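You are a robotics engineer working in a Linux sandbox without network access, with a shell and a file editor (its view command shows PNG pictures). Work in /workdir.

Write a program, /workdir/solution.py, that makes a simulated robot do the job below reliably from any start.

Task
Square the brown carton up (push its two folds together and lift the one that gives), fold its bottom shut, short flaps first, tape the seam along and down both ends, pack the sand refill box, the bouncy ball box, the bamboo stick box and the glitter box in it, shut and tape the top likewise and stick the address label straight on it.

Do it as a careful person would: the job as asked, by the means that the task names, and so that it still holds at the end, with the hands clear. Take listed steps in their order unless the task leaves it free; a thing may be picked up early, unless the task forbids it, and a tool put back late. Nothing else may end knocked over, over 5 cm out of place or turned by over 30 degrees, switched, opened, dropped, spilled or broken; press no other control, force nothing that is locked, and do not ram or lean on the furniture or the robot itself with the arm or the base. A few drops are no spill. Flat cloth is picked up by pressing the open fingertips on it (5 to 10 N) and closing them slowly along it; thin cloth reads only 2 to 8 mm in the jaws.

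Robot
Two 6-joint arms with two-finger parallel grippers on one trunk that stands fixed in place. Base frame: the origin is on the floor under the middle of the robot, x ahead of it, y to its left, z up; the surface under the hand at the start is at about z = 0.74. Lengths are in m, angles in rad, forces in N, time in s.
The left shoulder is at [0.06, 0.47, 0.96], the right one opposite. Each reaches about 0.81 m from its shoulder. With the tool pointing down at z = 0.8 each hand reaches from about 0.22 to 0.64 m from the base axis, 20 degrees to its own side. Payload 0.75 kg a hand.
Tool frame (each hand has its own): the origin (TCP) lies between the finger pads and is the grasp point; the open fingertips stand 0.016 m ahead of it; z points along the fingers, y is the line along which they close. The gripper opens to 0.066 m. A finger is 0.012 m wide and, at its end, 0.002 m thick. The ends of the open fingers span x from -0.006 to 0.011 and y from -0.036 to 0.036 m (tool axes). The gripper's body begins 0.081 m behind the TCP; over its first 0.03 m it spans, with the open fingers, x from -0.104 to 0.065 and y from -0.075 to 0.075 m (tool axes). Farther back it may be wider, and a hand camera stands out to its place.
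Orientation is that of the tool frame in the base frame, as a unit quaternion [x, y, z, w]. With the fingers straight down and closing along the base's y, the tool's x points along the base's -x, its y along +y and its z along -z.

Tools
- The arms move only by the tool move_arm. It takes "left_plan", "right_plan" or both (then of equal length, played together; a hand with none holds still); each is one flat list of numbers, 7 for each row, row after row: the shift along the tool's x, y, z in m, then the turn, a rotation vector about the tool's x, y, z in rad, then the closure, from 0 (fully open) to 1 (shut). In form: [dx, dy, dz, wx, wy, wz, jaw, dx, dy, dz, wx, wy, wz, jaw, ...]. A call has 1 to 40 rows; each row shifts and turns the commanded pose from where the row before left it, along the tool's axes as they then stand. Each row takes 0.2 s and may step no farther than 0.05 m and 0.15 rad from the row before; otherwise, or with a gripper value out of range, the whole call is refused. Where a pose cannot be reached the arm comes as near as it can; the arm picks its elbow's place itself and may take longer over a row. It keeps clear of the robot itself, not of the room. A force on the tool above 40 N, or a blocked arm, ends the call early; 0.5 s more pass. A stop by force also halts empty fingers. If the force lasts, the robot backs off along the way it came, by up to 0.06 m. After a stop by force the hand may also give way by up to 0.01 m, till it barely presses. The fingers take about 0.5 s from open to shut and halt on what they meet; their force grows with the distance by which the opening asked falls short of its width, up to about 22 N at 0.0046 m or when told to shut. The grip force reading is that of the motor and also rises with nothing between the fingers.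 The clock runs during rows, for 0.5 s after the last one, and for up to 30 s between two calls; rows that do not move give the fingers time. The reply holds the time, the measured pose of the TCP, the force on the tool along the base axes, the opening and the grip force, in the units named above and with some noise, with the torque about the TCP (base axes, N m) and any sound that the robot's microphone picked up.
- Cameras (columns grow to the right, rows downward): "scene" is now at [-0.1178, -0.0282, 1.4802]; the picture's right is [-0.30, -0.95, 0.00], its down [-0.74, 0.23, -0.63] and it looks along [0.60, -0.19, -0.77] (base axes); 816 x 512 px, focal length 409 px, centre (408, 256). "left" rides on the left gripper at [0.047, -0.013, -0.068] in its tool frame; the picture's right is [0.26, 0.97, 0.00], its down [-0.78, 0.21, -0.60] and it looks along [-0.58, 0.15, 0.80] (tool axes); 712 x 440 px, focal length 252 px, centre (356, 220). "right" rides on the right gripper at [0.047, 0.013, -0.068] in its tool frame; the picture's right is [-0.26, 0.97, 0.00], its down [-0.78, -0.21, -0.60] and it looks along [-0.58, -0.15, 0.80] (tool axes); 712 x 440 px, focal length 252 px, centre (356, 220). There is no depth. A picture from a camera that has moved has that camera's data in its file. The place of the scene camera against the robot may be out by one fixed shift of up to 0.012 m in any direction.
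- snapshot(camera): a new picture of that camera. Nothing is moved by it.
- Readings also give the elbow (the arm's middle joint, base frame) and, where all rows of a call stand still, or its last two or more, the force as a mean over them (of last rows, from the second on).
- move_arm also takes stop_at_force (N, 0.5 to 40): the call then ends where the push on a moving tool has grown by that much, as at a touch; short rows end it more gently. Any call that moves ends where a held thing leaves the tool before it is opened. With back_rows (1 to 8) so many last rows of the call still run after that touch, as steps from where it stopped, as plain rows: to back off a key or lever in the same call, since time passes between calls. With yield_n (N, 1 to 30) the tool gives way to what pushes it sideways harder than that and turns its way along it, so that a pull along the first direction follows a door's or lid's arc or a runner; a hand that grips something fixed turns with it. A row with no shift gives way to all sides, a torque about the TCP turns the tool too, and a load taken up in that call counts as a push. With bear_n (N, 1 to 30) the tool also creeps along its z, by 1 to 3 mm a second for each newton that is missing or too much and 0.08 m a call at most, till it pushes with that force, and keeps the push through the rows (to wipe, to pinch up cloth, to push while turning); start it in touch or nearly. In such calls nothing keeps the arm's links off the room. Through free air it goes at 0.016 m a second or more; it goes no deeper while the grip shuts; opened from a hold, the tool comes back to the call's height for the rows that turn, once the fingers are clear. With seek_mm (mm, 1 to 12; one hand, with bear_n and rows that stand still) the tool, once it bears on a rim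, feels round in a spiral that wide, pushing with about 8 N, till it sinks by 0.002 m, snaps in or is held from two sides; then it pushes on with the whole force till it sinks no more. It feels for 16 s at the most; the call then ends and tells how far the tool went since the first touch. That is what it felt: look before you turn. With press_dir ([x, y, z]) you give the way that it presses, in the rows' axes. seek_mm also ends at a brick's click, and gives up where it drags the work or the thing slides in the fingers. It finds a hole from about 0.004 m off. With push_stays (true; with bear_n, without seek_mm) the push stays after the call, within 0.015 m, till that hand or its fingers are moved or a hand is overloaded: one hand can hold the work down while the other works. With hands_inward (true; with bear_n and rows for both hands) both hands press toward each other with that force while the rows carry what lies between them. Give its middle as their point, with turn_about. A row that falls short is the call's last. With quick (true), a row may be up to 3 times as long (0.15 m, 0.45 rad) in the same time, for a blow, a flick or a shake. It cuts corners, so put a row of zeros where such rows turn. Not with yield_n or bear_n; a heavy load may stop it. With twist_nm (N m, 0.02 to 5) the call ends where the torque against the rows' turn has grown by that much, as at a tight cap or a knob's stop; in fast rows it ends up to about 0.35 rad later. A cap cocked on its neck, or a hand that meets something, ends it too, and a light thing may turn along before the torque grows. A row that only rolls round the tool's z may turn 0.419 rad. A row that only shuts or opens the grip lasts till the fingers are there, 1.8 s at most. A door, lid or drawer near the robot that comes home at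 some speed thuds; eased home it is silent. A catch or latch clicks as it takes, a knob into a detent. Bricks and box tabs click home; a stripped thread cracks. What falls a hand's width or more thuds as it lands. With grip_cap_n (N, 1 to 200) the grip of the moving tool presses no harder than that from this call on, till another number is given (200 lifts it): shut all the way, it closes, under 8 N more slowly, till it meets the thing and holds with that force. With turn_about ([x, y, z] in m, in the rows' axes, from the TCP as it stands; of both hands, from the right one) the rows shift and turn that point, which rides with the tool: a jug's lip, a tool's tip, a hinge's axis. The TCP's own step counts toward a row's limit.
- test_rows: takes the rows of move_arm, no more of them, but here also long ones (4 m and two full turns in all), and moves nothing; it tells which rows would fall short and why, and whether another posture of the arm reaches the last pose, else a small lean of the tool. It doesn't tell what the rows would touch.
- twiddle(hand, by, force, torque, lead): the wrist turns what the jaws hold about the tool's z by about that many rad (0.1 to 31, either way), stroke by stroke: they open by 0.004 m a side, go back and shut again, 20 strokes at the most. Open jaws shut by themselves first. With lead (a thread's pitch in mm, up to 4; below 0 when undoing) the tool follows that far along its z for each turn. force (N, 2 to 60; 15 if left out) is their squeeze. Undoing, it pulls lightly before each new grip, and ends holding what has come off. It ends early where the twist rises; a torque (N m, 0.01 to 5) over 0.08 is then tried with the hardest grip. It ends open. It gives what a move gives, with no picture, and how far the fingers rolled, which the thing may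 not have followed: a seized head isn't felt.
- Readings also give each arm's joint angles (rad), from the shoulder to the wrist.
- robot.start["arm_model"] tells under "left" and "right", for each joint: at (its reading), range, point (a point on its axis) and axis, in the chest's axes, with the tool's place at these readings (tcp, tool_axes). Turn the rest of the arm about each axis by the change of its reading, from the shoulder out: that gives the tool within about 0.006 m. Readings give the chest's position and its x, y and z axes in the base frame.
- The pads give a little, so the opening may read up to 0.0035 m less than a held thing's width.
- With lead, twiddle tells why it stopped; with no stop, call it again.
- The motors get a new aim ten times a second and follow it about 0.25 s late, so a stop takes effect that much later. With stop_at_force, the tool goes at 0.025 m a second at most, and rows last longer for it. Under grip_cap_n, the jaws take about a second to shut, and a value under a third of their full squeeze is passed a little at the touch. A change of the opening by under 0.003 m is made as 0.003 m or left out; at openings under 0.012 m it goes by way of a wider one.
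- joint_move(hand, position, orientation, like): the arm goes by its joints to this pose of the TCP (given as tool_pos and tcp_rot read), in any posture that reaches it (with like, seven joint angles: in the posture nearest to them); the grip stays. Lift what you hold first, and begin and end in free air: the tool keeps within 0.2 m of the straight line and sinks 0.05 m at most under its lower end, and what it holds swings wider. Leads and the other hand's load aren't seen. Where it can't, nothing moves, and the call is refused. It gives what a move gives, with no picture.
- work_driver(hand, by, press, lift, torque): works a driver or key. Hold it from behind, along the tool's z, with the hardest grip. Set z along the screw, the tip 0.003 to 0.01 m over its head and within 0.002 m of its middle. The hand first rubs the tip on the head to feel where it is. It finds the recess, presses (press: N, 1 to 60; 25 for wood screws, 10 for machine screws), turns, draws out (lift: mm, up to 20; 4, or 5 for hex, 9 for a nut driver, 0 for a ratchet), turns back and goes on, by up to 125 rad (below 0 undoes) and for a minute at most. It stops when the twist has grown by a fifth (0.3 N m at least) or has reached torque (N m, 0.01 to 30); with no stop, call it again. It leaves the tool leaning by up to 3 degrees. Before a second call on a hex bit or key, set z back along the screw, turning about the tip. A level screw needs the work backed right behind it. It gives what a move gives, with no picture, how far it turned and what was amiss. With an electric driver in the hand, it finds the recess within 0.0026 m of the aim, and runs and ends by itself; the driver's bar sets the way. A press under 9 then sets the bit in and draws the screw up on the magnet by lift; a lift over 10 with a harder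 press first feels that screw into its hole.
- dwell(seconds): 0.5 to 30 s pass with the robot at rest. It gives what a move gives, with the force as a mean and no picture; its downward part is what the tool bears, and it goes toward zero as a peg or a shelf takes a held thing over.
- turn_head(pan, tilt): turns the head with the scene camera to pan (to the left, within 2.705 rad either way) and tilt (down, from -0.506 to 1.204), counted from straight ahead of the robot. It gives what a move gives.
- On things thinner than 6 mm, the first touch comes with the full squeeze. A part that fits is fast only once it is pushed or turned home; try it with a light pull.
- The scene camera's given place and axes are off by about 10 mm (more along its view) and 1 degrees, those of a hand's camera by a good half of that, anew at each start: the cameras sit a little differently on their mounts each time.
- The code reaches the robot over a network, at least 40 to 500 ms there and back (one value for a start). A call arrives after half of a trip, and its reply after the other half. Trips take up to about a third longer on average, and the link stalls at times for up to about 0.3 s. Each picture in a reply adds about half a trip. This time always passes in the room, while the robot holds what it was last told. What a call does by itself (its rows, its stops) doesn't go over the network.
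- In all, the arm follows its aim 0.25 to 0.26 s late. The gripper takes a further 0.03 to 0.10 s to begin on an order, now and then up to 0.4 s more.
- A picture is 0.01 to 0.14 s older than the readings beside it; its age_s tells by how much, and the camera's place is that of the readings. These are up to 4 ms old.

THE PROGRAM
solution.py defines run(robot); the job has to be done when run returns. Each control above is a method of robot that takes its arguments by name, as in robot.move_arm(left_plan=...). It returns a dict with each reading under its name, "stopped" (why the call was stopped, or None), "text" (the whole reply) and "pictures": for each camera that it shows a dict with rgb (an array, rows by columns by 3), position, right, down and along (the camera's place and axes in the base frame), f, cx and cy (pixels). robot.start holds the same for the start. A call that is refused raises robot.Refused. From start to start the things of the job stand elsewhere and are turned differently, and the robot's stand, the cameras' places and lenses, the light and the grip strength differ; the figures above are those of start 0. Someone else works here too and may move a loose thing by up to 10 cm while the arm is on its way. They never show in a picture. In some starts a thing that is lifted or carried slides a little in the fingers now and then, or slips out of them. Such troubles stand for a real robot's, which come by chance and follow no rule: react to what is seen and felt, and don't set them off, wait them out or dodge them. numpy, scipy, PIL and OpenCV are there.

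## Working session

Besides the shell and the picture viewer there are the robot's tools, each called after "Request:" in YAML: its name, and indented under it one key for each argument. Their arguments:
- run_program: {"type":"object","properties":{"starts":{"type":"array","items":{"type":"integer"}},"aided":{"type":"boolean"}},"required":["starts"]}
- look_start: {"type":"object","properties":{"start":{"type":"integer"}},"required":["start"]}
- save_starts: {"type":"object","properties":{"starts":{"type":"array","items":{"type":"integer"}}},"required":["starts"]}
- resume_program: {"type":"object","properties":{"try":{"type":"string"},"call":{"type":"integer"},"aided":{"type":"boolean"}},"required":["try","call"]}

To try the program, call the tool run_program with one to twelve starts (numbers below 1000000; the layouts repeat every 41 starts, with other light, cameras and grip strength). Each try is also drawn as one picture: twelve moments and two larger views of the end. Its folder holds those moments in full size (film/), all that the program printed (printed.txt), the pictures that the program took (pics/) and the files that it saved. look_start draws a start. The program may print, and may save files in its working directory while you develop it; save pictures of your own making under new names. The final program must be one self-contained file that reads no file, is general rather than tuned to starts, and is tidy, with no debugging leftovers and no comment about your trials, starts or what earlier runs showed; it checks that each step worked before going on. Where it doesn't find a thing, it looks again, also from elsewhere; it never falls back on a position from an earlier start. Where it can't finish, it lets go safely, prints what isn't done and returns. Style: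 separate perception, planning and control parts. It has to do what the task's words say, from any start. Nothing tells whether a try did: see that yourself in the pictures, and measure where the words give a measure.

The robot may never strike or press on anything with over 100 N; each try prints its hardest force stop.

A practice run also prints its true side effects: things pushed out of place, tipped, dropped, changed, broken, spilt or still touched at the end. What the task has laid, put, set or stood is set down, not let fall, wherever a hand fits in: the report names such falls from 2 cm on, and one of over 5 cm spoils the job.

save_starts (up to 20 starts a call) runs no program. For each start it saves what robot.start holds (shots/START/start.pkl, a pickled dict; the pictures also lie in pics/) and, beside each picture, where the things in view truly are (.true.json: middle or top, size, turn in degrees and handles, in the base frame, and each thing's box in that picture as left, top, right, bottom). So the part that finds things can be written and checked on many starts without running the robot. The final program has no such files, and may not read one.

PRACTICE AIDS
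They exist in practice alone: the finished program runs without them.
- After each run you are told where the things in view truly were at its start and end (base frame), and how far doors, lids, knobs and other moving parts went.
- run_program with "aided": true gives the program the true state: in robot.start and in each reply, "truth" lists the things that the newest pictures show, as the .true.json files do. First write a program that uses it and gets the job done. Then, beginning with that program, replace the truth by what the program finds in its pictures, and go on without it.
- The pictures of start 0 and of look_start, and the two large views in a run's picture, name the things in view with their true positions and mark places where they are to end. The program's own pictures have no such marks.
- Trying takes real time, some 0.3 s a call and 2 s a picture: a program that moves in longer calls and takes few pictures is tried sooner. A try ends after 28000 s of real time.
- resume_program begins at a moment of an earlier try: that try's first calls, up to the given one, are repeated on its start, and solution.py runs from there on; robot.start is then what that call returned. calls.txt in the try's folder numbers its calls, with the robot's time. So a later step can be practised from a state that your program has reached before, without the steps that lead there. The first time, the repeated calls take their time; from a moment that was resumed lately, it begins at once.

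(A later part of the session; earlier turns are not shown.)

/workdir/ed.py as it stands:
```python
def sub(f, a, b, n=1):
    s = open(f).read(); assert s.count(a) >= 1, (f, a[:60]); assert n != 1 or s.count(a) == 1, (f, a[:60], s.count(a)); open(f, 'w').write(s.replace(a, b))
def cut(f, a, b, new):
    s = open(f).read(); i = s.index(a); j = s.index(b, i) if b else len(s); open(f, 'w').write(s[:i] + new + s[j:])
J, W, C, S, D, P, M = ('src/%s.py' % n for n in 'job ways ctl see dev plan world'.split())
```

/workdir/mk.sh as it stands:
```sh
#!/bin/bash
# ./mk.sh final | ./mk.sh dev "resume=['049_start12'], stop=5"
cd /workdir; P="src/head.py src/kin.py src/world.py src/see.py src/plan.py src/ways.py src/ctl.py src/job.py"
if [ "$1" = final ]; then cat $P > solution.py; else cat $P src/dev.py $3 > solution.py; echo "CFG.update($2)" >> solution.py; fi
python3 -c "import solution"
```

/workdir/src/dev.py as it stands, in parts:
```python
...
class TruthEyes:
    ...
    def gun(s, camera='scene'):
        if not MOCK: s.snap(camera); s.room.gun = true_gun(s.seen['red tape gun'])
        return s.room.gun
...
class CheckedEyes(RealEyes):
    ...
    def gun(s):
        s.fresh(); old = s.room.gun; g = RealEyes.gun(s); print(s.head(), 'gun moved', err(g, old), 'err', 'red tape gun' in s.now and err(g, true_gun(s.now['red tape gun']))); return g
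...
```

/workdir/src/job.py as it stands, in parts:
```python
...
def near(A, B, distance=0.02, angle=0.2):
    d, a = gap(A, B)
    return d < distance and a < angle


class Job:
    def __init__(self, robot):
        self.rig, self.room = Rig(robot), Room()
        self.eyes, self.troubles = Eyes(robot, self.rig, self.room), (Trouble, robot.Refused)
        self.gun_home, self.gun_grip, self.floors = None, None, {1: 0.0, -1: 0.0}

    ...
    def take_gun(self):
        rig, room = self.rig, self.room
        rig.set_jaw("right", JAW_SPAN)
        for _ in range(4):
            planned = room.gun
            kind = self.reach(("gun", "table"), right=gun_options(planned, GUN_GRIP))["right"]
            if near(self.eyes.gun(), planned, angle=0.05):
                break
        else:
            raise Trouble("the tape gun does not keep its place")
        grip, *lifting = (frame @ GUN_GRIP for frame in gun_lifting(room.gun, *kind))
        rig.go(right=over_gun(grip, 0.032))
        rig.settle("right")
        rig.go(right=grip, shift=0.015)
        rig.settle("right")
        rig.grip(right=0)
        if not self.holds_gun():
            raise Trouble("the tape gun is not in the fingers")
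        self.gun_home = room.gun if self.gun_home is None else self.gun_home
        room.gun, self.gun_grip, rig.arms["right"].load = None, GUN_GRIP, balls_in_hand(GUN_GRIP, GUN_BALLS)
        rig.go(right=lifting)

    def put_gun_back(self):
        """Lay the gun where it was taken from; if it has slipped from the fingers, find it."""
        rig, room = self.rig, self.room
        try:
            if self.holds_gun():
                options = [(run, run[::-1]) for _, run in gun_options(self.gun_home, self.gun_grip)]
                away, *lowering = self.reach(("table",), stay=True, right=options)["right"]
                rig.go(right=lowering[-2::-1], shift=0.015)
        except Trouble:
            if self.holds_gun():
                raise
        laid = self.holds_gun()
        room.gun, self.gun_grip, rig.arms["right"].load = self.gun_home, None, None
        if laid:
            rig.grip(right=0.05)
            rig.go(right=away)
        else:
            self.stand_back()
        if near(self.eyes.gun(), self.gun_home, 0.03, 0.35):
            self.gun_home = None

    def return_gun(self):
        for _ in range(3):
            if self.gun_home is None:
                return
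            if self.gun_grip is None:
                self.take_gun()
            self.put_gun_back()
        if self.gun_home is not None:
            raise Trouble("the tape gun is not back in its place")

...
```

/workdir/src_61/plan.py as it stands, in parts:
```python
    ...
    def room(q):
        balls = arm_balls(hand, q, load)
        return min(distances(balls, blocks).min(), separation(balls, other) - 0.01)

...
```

```bash
cd /workdir; cat src/world.py; cat src/dev.py
```

```text
# ------------------------------------------------------- model of the things

TABLE, STAND = 0.74, 0.833
BOARD, FLAP = 0.0035, 0.07
LONG, WIDE, HIGH = 0.1, 0.07, 0.0505  # half the carton's inner sizes
ON_FLAPS, ON_BOTTOM = TABLE + HIGH + FLAP, TABLE + HIGH + BOARD / 2  # height of the standing carton's middle
SHORT_FLAPS, LONG_FLAPS = [0, 2], [1, 3]
SAND, BALL, BAMBOO, GLITTER = "sand refill box", "bouncy ball box", "bamboo stick box", "glitter box"
BOX_SIZES = {SAND: (0.08, 0.05, 0.036), BALL: (0.08, 0.05, 0.034), BAMBOO: (0.074, 0.044, 0.03),
             GLITTER: (0.07, 0.046, 0.032)}
LABEL_HALF, LABEL_Z = vec(0.057, 0.038, 0), 0.815
ROLLER, ROLLER_RADIUS = vec(0.235, -0.0335, 0), 0.012  # in the gun's frame, whose origin is the handle's middle
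ROLL, ROLL_RADIUS = vec(0.129, 0.0272, 0), 0.053
GUN_Z, GUN_PINCH = 0.769, vec(0.05, 0, 0.004)
GUN_GRIP = pose(GUN_PINCH, axes((np.sin(rad(40)), 0, -np.cos(rad(40))), -EY))
GUN_BALLS = np.array([[-0.045, 0, 0, 0.02], [0.0, 0, 0, 0.02], [0.05, 0, 0, 0.02], [0.12, 0.02, 0, 0.04],
                      [0.15, 0.03, 0, 0.04], [0.18, -0.015, 0, 0.035], [0.225, -0.025, 0, 0.028]])
CORNERS = np.array(list(product((-1, 1), repeat=3)), float)


def block(frame, low, high):
    """A box-shaped obstacle between two corners in a frame: the way into its own frame, and its half sizes."""
    low, high = np.array(low, float), np.array(high, float)
    packed = inv(frame @ pose((low + high) / 2))
    packed[3, :3] = (high - low) / 2
    return packed


class Box:
    """A box that lies on a face; x runs along its length and z points up."""

    def __init__(self, frame, size):
        self.frame, self.size = frame, np.array(size, float)

    def corners(self):
        return apply(self.frame, CORNERS * self.size / 2)

    def block(self):
        return block(self.frame, -self.size / 2, self.size / 2)


class Carton:
    """The carton. Its frame lies in the tube's middle, x along the long walls and z toward the near or upper end.

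    `skew` is the angle between the long walls and the end walls. `flaps` holds how far the flaps of the +x, +y, -x
    and -y wall are folded inward, first at the +z end and then at the other.
    """

    LYING = np.column_stack([EY, -EZ, -EX])

    def __init__(self, frame, skew=np.pi / 2, flaps=None):
        self.frame, self.skew = frame, skew
        self.flaps = np.zeros((2, 4)) if flaps is None else np.array(flaps, float)

    @staticmethod
    def lying_on(ground, skew):
        """The carton on its long wall, whose middle is at `ground`; y there points to the lower fold."""
        return Carton(ground @ pose((0, -WIDE * np.cos(skew), BOARD + WIDE * np.sin(skew)), Carton.LYING), skew)

    def lies(self):
        return self.frame[2, 2] < 0.5

    def ground(self):
        return self.frame @ inv(Carton.lying_on(np.eye(4), self.skew).frame)

    def rim(self):
        return self.frame @ pose(HIGH * EZ)

    def with_flaps(self, short=None, long=None):
        """The same carton with the flaps at its +z end at other angles."""
        flaps = self.flaps.copy()
        for first, angle in enumerate((short, long)):
            if angle is not None:
                flaps[0, first::2] = angle
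        return Carton(self.frame, self.skew, flaps)

    def panels(self):
        """The eight corners of each wall and flap."""
        slant, found = vec(np.cos(self.skew), np.sin(self.skew), 0), []
        walls = [(LONG * EX, WIDE * slant, cross(slant, EZ), HIGH - BOARD), (WIDE * slant, LONG * EX, EY, HIGH)]
        for k, sign in enumerate((1, 1, -1, -1)):
            middle, along, out, hinge = walls[k % 2]
            middle, out = sign * (middle + out * BOARD / 2), sign * out
            found.append(middle + CORNERS @ np.array([along, out * BOARD / 2, hinge * EZ]))
            for end, angle in zip((EZ, -EZ), rad(self.flaps[:, k])):
                reach, face = end * np.cos(angle) - out * np.sin(angle), out * np.cos(angle) + end * np.sin(angle)
                spans = np.array([along - 0.002 * unit(along), face * BOARD / 2, reach * FLAP / 2])
                found.append(middle + hinge * end + reach * FLAP / 2 + CORNERS @ spans)
        return apply(self.frame, np.array(found))

    def block(self):
        corners = apply(inv(self.frame), self.panels().reshape(-1, 3))
        return block(self.frame, corners.min(axis=0), corners.max(axis=0))


class Room:
    """What is known of the things' places."""

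    def __init__(self):
        self.carton, self.boxes, self.gun, self.feeder = None, {}, None, None
        self.table_front, self.table_left, self.leaflet_front = 0.26, 0.24, 0.62

    def furniture(self):
        base = np.eye(4)
        return [block(base, (-0.2, -0.7, 0), (0.187, 0.7, STAND)), block(base, (-0.3, -0.04, 0), (-0.115, 0.04, 1.6)),
                *(block(pose(p), (-0.08, -0.08, -0.2), (0.08, 0.08, 0.01)) for p in SHOULDER.values()),
                block(pose((self.leaflet_front, 0, TABLE), rot_y(0.2)), (0, -0.6, 0), (0.4, 0.15, 0.4))]

    def feeder_blocks(self):
        if self.feeder is None:
            return []
        return [block(self.feeder, (-0.034, -0.06, -0.08), (0.086, 0.06, 0.002)),
                block(self.feeder, (-0.058, -0.039, -0.002), (0, 0.039, 0.002))]

    def gun_blocks(self):
        if self.gun is None:
            return []
        return [block(self.gun, (-0.065, -0.018, -0.03), (0.085, 0.018, 0.016)),
                block(self.gun, (0.085, -0.03, -0.03), (0.187, 0.073, 0.03)),
                block(self.gun, (0.187, -0.047, -0.03), (0.248, 0.005, 0.03))]

    def blocks(self, *without):
        """All obstacles but the named ones ("table", "carton", "gun", "feeder" or a box)."""
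        parts = {name: [box.block()] for name, box in self.boxes.items()}
        parts["table"] = [block(np.eye(4), (0.18, -1, 0), (1.2, 0.5, TABLE))]
        parts["gun"], parts["feeder"] = self.gun_blocks(), self.feeder_blocks()
        parts["carton"] = [] if self.carton is None else [self.carton.block()]
        return np.array(self.furniture() + [b for name, part in parts.items() if name not in without for b in part])

    def inside_table(self, points):
        """How far the points keep from the table's near and left edge."""
        return min(points[:, 0].min() - self.table_front, self.table_left - points[:, 1].max())


# ================================================================ development only
import os, json, pickle, signal, threading, builtins, time, traceback
np.set_printoptions(precision=3, suppress=True, linewidth=200)
MOCK = 'MOCK' in os.environ; STEP = [0]
CFG = dict(resume=None, stop=None, watch=3000, truth=False, rescue=False, verbose=(), keep=False, extra=False)
def print(*a, **k):
    if MOCK: builtins.print(*a, **k)
    else:
        with open('log.txt', 'a') as f: builtins.print(*a, **k, file=f)
import sys, types
if __name__ != 'solution':
    _m = sys.modules['solution'] = types.ModuleType('solution')
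    for _k, _v in list(globals().items()):
        if isinstance(_v, type) and _v.__module__ == __name__: _v.__module__ = 'solution'; setattr(_m, _k, _v)
def watchdog(seconds):
    def bark(*a): raise SystemError('watchdog')
    signal.signal(signal.SIGALRM, bark); signal.alarm(int(seconds))
    t = threading.Timer(seconds + 30, lambda: os._exit(3)); t.daemon = True; t.start()
OFFS = {12: ((16,-1,-12,-50,15,25), (-14,0,-7,31,20,4)), 21: ((11,-9,5,-67,-28,-71), (8,-13,26,13,-66,30)), 24: ((-9,8,-17,41,20,-82), (-13,-4,1,24,4,24))}
def which(robot):
    p = vec(*robot.start['left_tool_pos'])
    for n in range(200):
        f = f'/workdir/shots/{n}/start.pkl'
        if os.path.exists(f) and np.linalg.norm(pickle.load(open(f, 'rb'))['left_tool_pos'] - p) < 0.002: return n
def mm(v): return '[' + ' '.join('%.0f' % x for x in np.ravel(v) * 1000) + ']'
def nn(v): return '[' + ' '.join('%.0f' % x for x in np.ravel(v)) + ']'
def describe(c):
    F = c.frame
    return 'at%s yaw%.0f up%.2f th%.0f fl%s%s' % (mm(F[:3, 3]), deg(yaw_of(F)), F[2, 2], deg(c.skew), nn(c.flaps[0]), '' if np.abs(c.flaps[1]).max() < 4 or c.flaps[1].min() > 86 else nn(c.flaps[1]))
WALLS = ('left', 'front', 'right', 'back')
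def true_carton(things, flipped=False, skew=None, flaps=None):
    D = {t['name']: t for t in things if t['name'].startswith('brown carton') and 'inside' not in t['name']}
    th = [t['now'] if 'back' not in k else 180 - t['now'] for k, t in D.items() if k.endswith('wall')]
    th = rad(th[0]) if th else skew
    fl = np.zeros((2, 4)) if flaps is None else np.array(flaps)
    if flipped: fl = fl[::-1][:, [0, 3, 2, 1]]
    names = []
    for k, w in enumerate(WALLS):
        names.append('brown carton' + ('' if w == 'front' else f' {w} wall'))
        for e, end in enumerate(('bottom', 'top')):
            names.append(f'brown carton {w} {end} flap')
            if names[-1] in D: fl[e, k] = D[names[-1]]['now']
    M = Carton(np.eye(4), th, fl).panels().mean(axis=1)
    P = np.array([m for m, n in zip(M, names) if n in D]); Q = np.array([D[n]['centre'] for n in names if n in D])
    if len(P) < 3: return None
    R = Rotation.align_vectors(Q - Q.mean(0), P - P.mean(0))[0].as_matrix(); F = pose(Q.mean(0) - R @ P.mean(0), R)
    if F[2, 2] < -0.5: F, fl = F @ pose(R=rot_x(np.pi)), fl[::-1][:, [0, 3, 2, 1]]
    return Carton(F, th, fl)
def true_box(t):
    F = level(*t['centre'], rad(t['yaw'] + 90)); return Box(F, BOX_SIZES[t['name']])
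def true_gun(t): return level(*t['handles'][0], rad(t['yaw']))
def true_label(t):
    yaw = wrap(rad(t['yaw'] + 90), np.pi); return level(*t['centre'], yaw)
class Spy:
    def __init__(s, robot): s.r, s.n, s.start, s.Refused, s.t, s.pics = robot, 0, robot.start, robot.Refused, robot.start.get('t', 0), 0
    def __getattr__(s, k):
        def call(**kw):
            s.n += 1
            o = getattr(s.r, k)(**kw); s.last = o; s.t = o.get('t', s.t); s.pics += k == 'snapshot'
            if k == 'snapshot' and not MOCK:
                pic = o['pictures'][kw['camera']]; job = s.job
                rec = dict(camera=kw['camera'], n=s.n, step=s.step, tag=[f.name for f in traceback.extract_stack()][-7:-1], reading={a: b for a, b in {**job.rig.reading, **o}.items() if a not in ('pictures', 'text')}, loads={h: job.rig.arms[h].load for h in HANDS}, pic={a: b for a, b in pic.items() if a != 'rgb'},
                           room=job.room.__dict__, offsets={h: job.rig.arms[h].offset for h in HANDS}, jpg=cv2.imencode('.png', np.asarray(pic['rgb']))[1] if CFG['keep'] else None)
                with open('looks.pkl', 'ab') as f: pickle.dump(rec, f)
            for l in o.get('text', '').split('\n'):
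                if 'heard' in l and not MOCK: print('   t%.1f' % s.t, l)
            if 'out of reach' in o.get('text', ''): print('   t%.1f' % s.t, [l[:200] for l in o['text'].split('\n') if 'out of reach' in l])
            if o.get('stopped'): print('   t%.1f STOP' % s.t, o['stopped'][:110])
            return o
        return call
def hands(rig):
    return ' '.join('%s%se%sF%so%.0f' % (h[0], mm(apply(rig.pose(h), (0, 0, TIP))), mm(rig.pose(h)[:3, 3] - rig.aim(h)[:3, 3]), nn(rig.force(h)), rig.opening(h) * 1000) for h in HANDS)
def BOUNDS(n): return pickle.load(open('/workdir/v/bounds.pkl', 'rb'))[n]
class TruthEyes:
    def __init__(s, robot, rig, room): s.robot, s.rig, s.room, s.seen, s.flipped = robot, rig, room, {}, False
    def snap(s, c='scene'):
        o = s.robot.snapshot(camera=c); s.now = o.get('truth') or []; s.seen.update({t['name']: t for t in s.now}); return s.now
    def survey(s, stand_back):
        n = which(s.robot); room = s.room
        if not MOCK and CFG['stop'] != 1:
            for h, o in zip(HANDS, OFFS[n]): s.rig.set_offset(h, vec(*o) / 1000)
        s.seen = {t['name']: t for c in ('scene', 'left', 'right') for t in json.load(open(f'/workdir/shots/{n}/pics/000_{c}.true.json'))['things']}
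        room.carton = true_carton(s.seen.values()); room.boxes = {n: true_box(s.seen[n]) for n in BOX_SIZES if n in s.seen}
        room.feeder = true_label(s.seen['address label']); room.table_front, room.leaflet_front, room.table_left = BOUNDS(n)
        room.carton = Carton.lying_on(level(*room.carton.ground()[:2, 3], TABLE, yaw_of(room.carton.ground())), room.carton.skew)
        stand_back()
        if not MOCK: s.robot.turn_head(pan=-0.15, tilt=1.0); s.snap()
        room.gun = true_gun(s.seen['red tape gun']) if 'red tape gun' in s.seen else level(0.32 + 0.11 * (n * 7 % 10) / 10, min(-0.36 - 0.28 * (n * 3 % 7) / 6, room.carton.frame[1, 3] - 0.3), GUN_Z, rad(n * 17 % 45 - 22))
        if CFG['stop'] == 1:
            for h in HANDS:
                P = survey_postures(h, room.carton.frame[:3, 3], room.blocks(), s.rig.arms[h].aim)
                for q in P: s.rig.travel(room.blocks(), **{h: q}); s.snap(h)
                stand_back()
            s.snap()
    def shows(s, *a): return True
    def everything(s): s.carton()
    def label_on(s, rim): return np.eye(4)
    def carton(s, skews=(), flaps=(), others=()):
        old = s.room.carton
        if MOCK:
            if skews and skews[0] < 10: s.room.carton = Carton.lying_on(old.ground(), rad(30))
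            return s.room.carton
        if CFG['extra']: s.snap('left'); s.snap('right')
        c = true_carton(s.snap(), old.frame[2, 3] < ON_BOTTOM + 0.02 and old.frame[2, 2] > 0.5, old.skew, old.flaps)
        print('t%.0f' % s.robot.t, 'carton', describe(c), hands(s.rig))
        if c.frame[2, 2] > 0.95: c.frame = level(*c.frame[:3, 3], yaw_of(c.frame))
        elif abs(c.frame[2, 2]) < 0.1: c = Carton.lying_on(level(*c.ground()[:2, 3], TABLE, yaw_of(c.ground())), c.skew)
        s.room.carton = c; return c
    def box(s, name, camera='scene'):
        old = s.room.boxes[name]
        if not MOCK and name in [t['name'] for t in s.snap(camera)]:
            b = true_box(s.seen[name])
            if gap(b.frame, old.frame)[1] > np.pi / 2: b.frame = b.frame @ level(0, 0, 0, np.pi)
            s.room.boxes[name] = b; print('t%.0f' % s.robot.t, name, mm(b.frame[:3, 3]), 'moved', mm(b.frame[:3, 3] - old.frame[:3, 3]), '%.0f' % deg(gap(b.frame, old.frame)[1]))
        return s.room.boxes[name]
    def gun(s, camera='scene'):
        if not MOCK: s.snap(camera); s.room.gun = true_gun(s.seen['red tape gun'])
        return s.room.gun
    def feeder(s):
        if not MOCK: s.snap('left')
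        return s.room.feeder
    def grip_on_gun(s, grip):
        if not MOCK:
            s.snap('right'); g = s.seen['red tape gun']; G = s.rig.pose('right') @ inv(GUN_GRIP)
            print('   gun in hand', mm(G[:3, :3].T @ (g['centre'] - apply(G, [0.0938, 0.0169, 0]))), mm(G[:3, :3].T @ (g['handles'][0] - G[:3, 3])))
        return grip
RealEyes = Eyes
def err(A, B, p=2 * np.pi): return mm((A - B)[:3, 3]) + '%.1f' % deg(wrap(yaw_of(A) - yaw_of(B), p))
class CheckedEyes(RealEyes):
    def view(s, camera, *a):
        v = RealEyes.view(s, camera, *a); t = s.robot.last.get('truth') or []
        s.now = {**getattr(s, 'now', {}), **{a['name']: a for a in t}}; s.cams = getattr(s, 'cams', '') + camera[0]; return v
    def followed(s, name, views, models, find):
        s.sup = -1; m = RealEyes.followed(s, name, views, models, find); s.sup = m.support(views); return m
    def fresh(s): s.now, s.cams, s.t0 = {}, '', time.process_time()
    def head(s): return 't%.0f %s %.1fs sup%.2f' % (s.robot.t, s.cams, time.process_time() - s.t0, s.sup)
    def survey(s, sb):
        s.fresh(); RealEyes.survey(s, sb); r, T = s.room, s.now
        print('survey', s.cams, mm(s.calibration), mm([r.table_front, r.leaflet_front, r.table_left]), describe(r.carton))
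        if T: print('  err', err(r.carton.ground(), true_carton(T.values()).ground()), *[err(A, f(T[k])) for k, A, f in (('red tape gun', r.gun, true_gun), ('address label', r.feeder, true_label)) if k in T], *[err(b.frame, true_box(T[k]).frame, np.pi) for k, b in r.boxes.items() if k in T])
    def shows(s, name, box):
        s.fresh(); r = RealEyes.shows(s, name, box); t = s.now.get(name)
        print('t%.0f' % s.robot.t, s.cams, name[:6], 'shows', r, t and mm(s.room.carton.frame[:3, :3].T @ (t['centre'] - box.frame[:3, 3])) + 'tilt %s' % t.get('tilt')); return r
    def label_on(s, rim):
        s.fresh(); r = RealEyes.label_on(s, rim); t = s.now.get('address label')
        print('t%.0f' % s.robot.t, s.cams, 'label on', r is not None and err(r, np.eye(4), np.pi), 'true', t and err(inv(rim) @ true_label(t), np.eye(4), np.pi) + ' tilt %s' % t.get('tilt')); return r
    def carton(s, skews=(), flaps=(), others=()):
        s.fresh(); old = s.room.carton; c = None
        try: c = RealEyes.carton(s, skews, flaps, others)
        except Trouble:
            if not (s.now and CFG['rescue']): raise
        t = true_carton(s.now.values(), old.frame[2, 3] < ON_BOTTOM + 0.02 and old.frame[2, 2] > 0.5, old.skew, old.flaps) if s.now else None
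        if t is None:
            if c is None: raise Trouble('lost')
            print(s.head(), 'carton', describe(c)); return c
        A, B = (k and (k.ground() if t.lies() else k.frame) for k in (c, t))
        bad = c is None or np.linalg.norm((A - B)[:2, 3]) > 0.014 or abs(wrap(yaw_of(A) - yaw_of(B))) > rad(5) or abs(c.skew - t.skew) > rad(7) or (len(flaps) and np.abs(c.flaps - t.flaps)[0, flaps].max() > 15)
        print(s.head(), 'carton', describe(t), 'err', c and err(A, B) + ' th%.0f ' % deg(c.skew - t.skew) + nn(c.flaps[0] - t.flaps[0]), 'BAD' * bool(bad))
        if bad and CFG['rescue']:
            if t.frame[2, 2] > 0.95: t.frame = level(*t.frame[:2, 3], old.frame[2, 3], yaw_of(t.frame))
            elif abs(t.frame[2, 2]) < 0.1: t = Carton.lying_on(level(*t.ground()[:2, 3], TABLE, yaw_of(t.ground())), t.skew)
            s.room.carton = c = t
        return c
    def box(s, name):
        s.fresh(); old = s.room.boxes[name]; b = RealEyes.box(s, name)
        print(s.head(), name[:6], mm(b.frame[:3, 3]), 'moved', err(b.frame, old.frame), 'err', name in s.now and err(b.frame, true_box(s.now[name]).frame, np.pi)); return b
    def gun(s):
        s.fresh(); old = s.room.gun; g = RealEyes.gun(s); print(s.head(), 'gun moved', err(g, old), 'err', 'red tape gun' in s.now and err(g, true_gun(s.now['red tape gun']))); return g
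    def feeder(s):
        s.fresh(); old = s.room.feeder; g = RealEyes.feeder(s); print(s.head(), 'label moved', err(g, old), 'err', 'address label' in s.now and err(g, true_label(s.now['address label']))); return g
    def grip_on_gun(s, grip):
        s.fresh(); new = RealEyes.grip_on_gun(s, grip); G = s.rig.pose('right') @ inv(new); g = s.now.get('red tape gun'); e = ''
        if g:
            c, h = G[:3, :3].T @ (g['centre'] - apply(G, [0.0938, 0.0169, 0])), G[:3, :3].T @ (g['handles'][0] - G[:3, 3])
            e = 'true tilt %.1f (world %d) roller off %s' % (deg(np.arctan2(new[0, 2], -new[2, 2]) + (h[2] - c[2]) / 0.0938), g['tilt'], mm(h + (c - h) * vec(0, 2.5, 2.5)))
        print('t%.0f' % s.robot.t, 'gun in hand: tilt %.1f at' % deg(np.arctan2(new[0, 2], -new[2, 2])), mm(new[:3, 3]), 'o%.0f f%.0f' % (1000 * s.rig.opening('right'), s.rig.reading['right_grasp_force']), e)
        return new
_roll = Taping.roll
def _logged_roll(s, *keys, **k):
    r = _roll(s, *keys, **k)
    if not MOCK: print('t%.0f' % s.rig.robot.t, 'roll', mm(s.key[:2]), nn(s.key[2:]), 'at', mm(s.where()), 'sh%.0f' % (s.shift * 1000), 'defl', mm(s.rim[:3, :3].T @ (apply(s.rig.pose('right'), s.roller) - apply(s.rig.aim('right'), s.roller))), mm(s.rim[:3, :3].T @ (s.rig.pose('left') - s.rig.aim('left'))[:3, 3]), r)
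    return r
Taping.roll = _logged_roll
_play = Rig.play
def _logged_play(s, *a, **k):
    r = _play(s, *a, **k)
    if s.verbose and not MOCK:
        extra = ''
        if s.verbose > 1:
            o = s.robot.snapshot(camera='scene'); c = true_carton(o['truth'], False, np.pi / 2); extra = describe(c) if c else ''
            if s.robot.step == 15: extra = [(t['centre'], t['yaw'], t['tilt'], t['size']) for t in o['truth'] if t['name'] == 'address label']
        print('  t%.1f' % s.robot.t, hands(s), extra)
    return r
Rig.play, Rig.verbose = _logged_play, 0
_choose = choose
def run(robot):
    global Eyes
    watchdog(CFG['watch']); t0 = time.time()
    Eyes = TruthEyes if CFG['truth'] else CheckedEyes
    robot = Spy(robot); job = robot.job = Job(robot); todo = job.steps(); first = 0; saved = {}
    if CFG['resume'] and not MOCK:
        for run_name in CFG['resume']:
            D = pickle.load(open(f'/workdir/runs/{run_name}/states.pkl', 'rb'))
            miss = {i: abs(d['t'] - robot.t) + 100 * np.abs(d['q'] - joints_of(job.rig.reading, 'left')).max() for i, d in D.items()}
            first = min(miss, key=miss.get)
            if miss[first] < 3: break
        else: raise SystemError('no state')
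        saved = {i: d for i, d in D.items() if i <= first}; d = pickle.loads(D[first]['state']); robot.n = D[first]['n'] + robot.n
        for h in HANDS: job.rig.arms[h].__dict__.update(d['arms'][h])
        job.room.__dict__.update(d['room']); job.__dict__.update(d['job']); job.eyes.__dict__.update(d['eyes'])
    for i, (name, step) in enumerate(todo):
        if i < first: continue
        keep = lambda o, *skip: {k: v for k, v in o.__dict__.items() if k not in ('robot', 'rig', 'room', 'eyes')}
        if not MOCK:
            saved[i] = dict(t=robot.t, n=robot.n, q=joints_of(job.rig.reading, 'left'), state=pickle.dumps(dict(arms={h: a.__dict__ for h, a in job.rig.arms.items()}, room=job.room.__dict__, job=keep(job), eyes=keep(job.eyes))))
            pickle.dump(saved, open('states.pkl', 'wb'))
        print('## %d %s: t%.0f call %d pics %d real %.0f' % (i, name, robot.t, robot.n, robot.pics, time.time() - t0))
        if CFG['stop'] is not None and i >= CFG['stop']: return
        robot.step = STEP[0] = i; job.rig.verbose = dict(CFG['verbose']).get(i, 0)
        def logged():
            try: step()
            except job.troubles as why:
                print('!! TROUBLE t%.0f' % robot.t, name, why, [f'{f.name}:{f.lineno}' for f in traceback.extract_tb(why.__traceback__)][2:]); raise
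        if job.attempt(logged): return
    print('## done t%.0f call %d real %.0f' % (robot.t, robot.n, time.time() - t0))
```

```bash
cd /workdir; cat > /tmp/e.py <<'E'
from ed import *
sub(J,"self.gun_home, self.gun_grip, self.floors = None, None, {1: 0.0, -1: 0.0}","self.gun_home, self.gun_away, self.gun_grip, self.floors = None, False, None, {1: 0.0, -1: 0.0}")
sub(J,"""        self.gun_home = room.gun if self.gun_home is None else self.gun_home
""","""        if self.gun_home is None or not (self.gun_away or near(room.gun, self.gun_home, 0.03, 0.35)):
            self.gun_home = room.gun
        self.gun_away = True
""")
sub(J,"""        if near(self.eyes.gun(), self.gun_home, 0.03, 0.35):
            self.gun_home = None
""","""        self.gun_away = not near(self.eyes.gun(), self.gun_home, 0.03, 0.35)
""")
sub(J,"""            if self.gun_home is None:
                return
            if self.gun_grip is None:""","""            if not self.gun_away:
                return
            if self.gun_grip is None:""")
sub(J,"""        if self.gun_home is not None:
            raise""","""        if self.gun_away:
            raise""")
E
cp /tmp/e.py e_.py; python3 e_.py; rm e_.py; cat mall.sh; ./mk.sh dev "truth=True"; time timeout 500 ./mall.sh 2>&1 | tail -40
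```

```text
#!/bin/bash
cd /workdir; (timeout 550 python3 mock.py $(seq 0 2 30) > /tmp/m0.txt 2>&1 & timeout 550 python3 mock.py $(seq 1 2 29) > /tmp/m1.txt 2>&1; wait); cat /tmp/m0.txt /tmp/m1.txt | sort -n | sed "s/low merit/lm/g; s/'//g" | cut -c1-300
0 t 760 
1 t 776 15:lm {left: 0.26, right: 1.0}
2 t 762 
3 t 757 15:lm {left: 0.26, right: 1.0}
4 t 762 15:lm {left: 0.26, right: 1.0}
5 t 767 15:lm {left: 0.26, right: 1.0}
6 t 757 6:lm {left: 0.44} | 13:lm {left: 0.31}
7 t 760 15:lm {left: 0.26, right: 1.0}
8 t 795 1:nudged left [-30 0]
9 t 781 1:nudged left [-30 0]
10 t 767 15:lm {left: 0.26, right: 1.0}
11 t 754 15:lm {left: 0.26, right: 1.0}
12 t 764 15:lm {left: 0.26, right: 1.0}
13 t 764 15:lm {left: 0.26, right: 1.0}
14 t 759 15:lm {left: 0.26, right: 1.0}
15 t 762 1:nudged left [-30 0] | 15:lm {left: 0.26, right: 1.0}
16 t 765 1:lm {left: 0.4} | 15:lm {left: 0.26, right: 1.0}
17 t 766 15:lm {left: 0.26, right: 1.0}
18 t 760 
19 t 760 15:lm {left: 0.26, right: 1.0}
20 t 774 1:lm {right: 0.36} | 1:nudged right [-30 0] | 15:lm {left: 0.26, right: 1.0}
21 t 760 15:lm {left: 0.26, right: 1.0}
22 t 759 3:lm {left: 0.43, right: 1.0} | 12:lm {left: 0.4, right: 0.5}
23 t 770 1:lm {right: 0.35}
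24 t 765 15:lm {left: 0.26, right: 1.0}
25 t 755 15:lm {left: 0.26, right: 1.0}
26 t 761 6:lm {left: 0.44} | 13:lm {left: 0.31}
27 t 759 15:lm {left: 0.26, right: 1.0}
28 t 786 0:!! UNREACHABLE left call 1 row 0 [ 0.353 -0.004 0.996] [-0. 0. -1.] | 15:lm {left: 0.41, right: 1.0}
29 t 759 15:lm {left: 0.26, right: 1.0}
30 t 774 15:lm {left: 0.26, right: 1.0}
real	1m9.861s
user	2m12.869s
sys	0m0.497s
```

```bash
cd /workdir; ./mk.sh dev "watch=3000,verbose={15:2}"; cp -r src src_73
```

```text
(no output)
```

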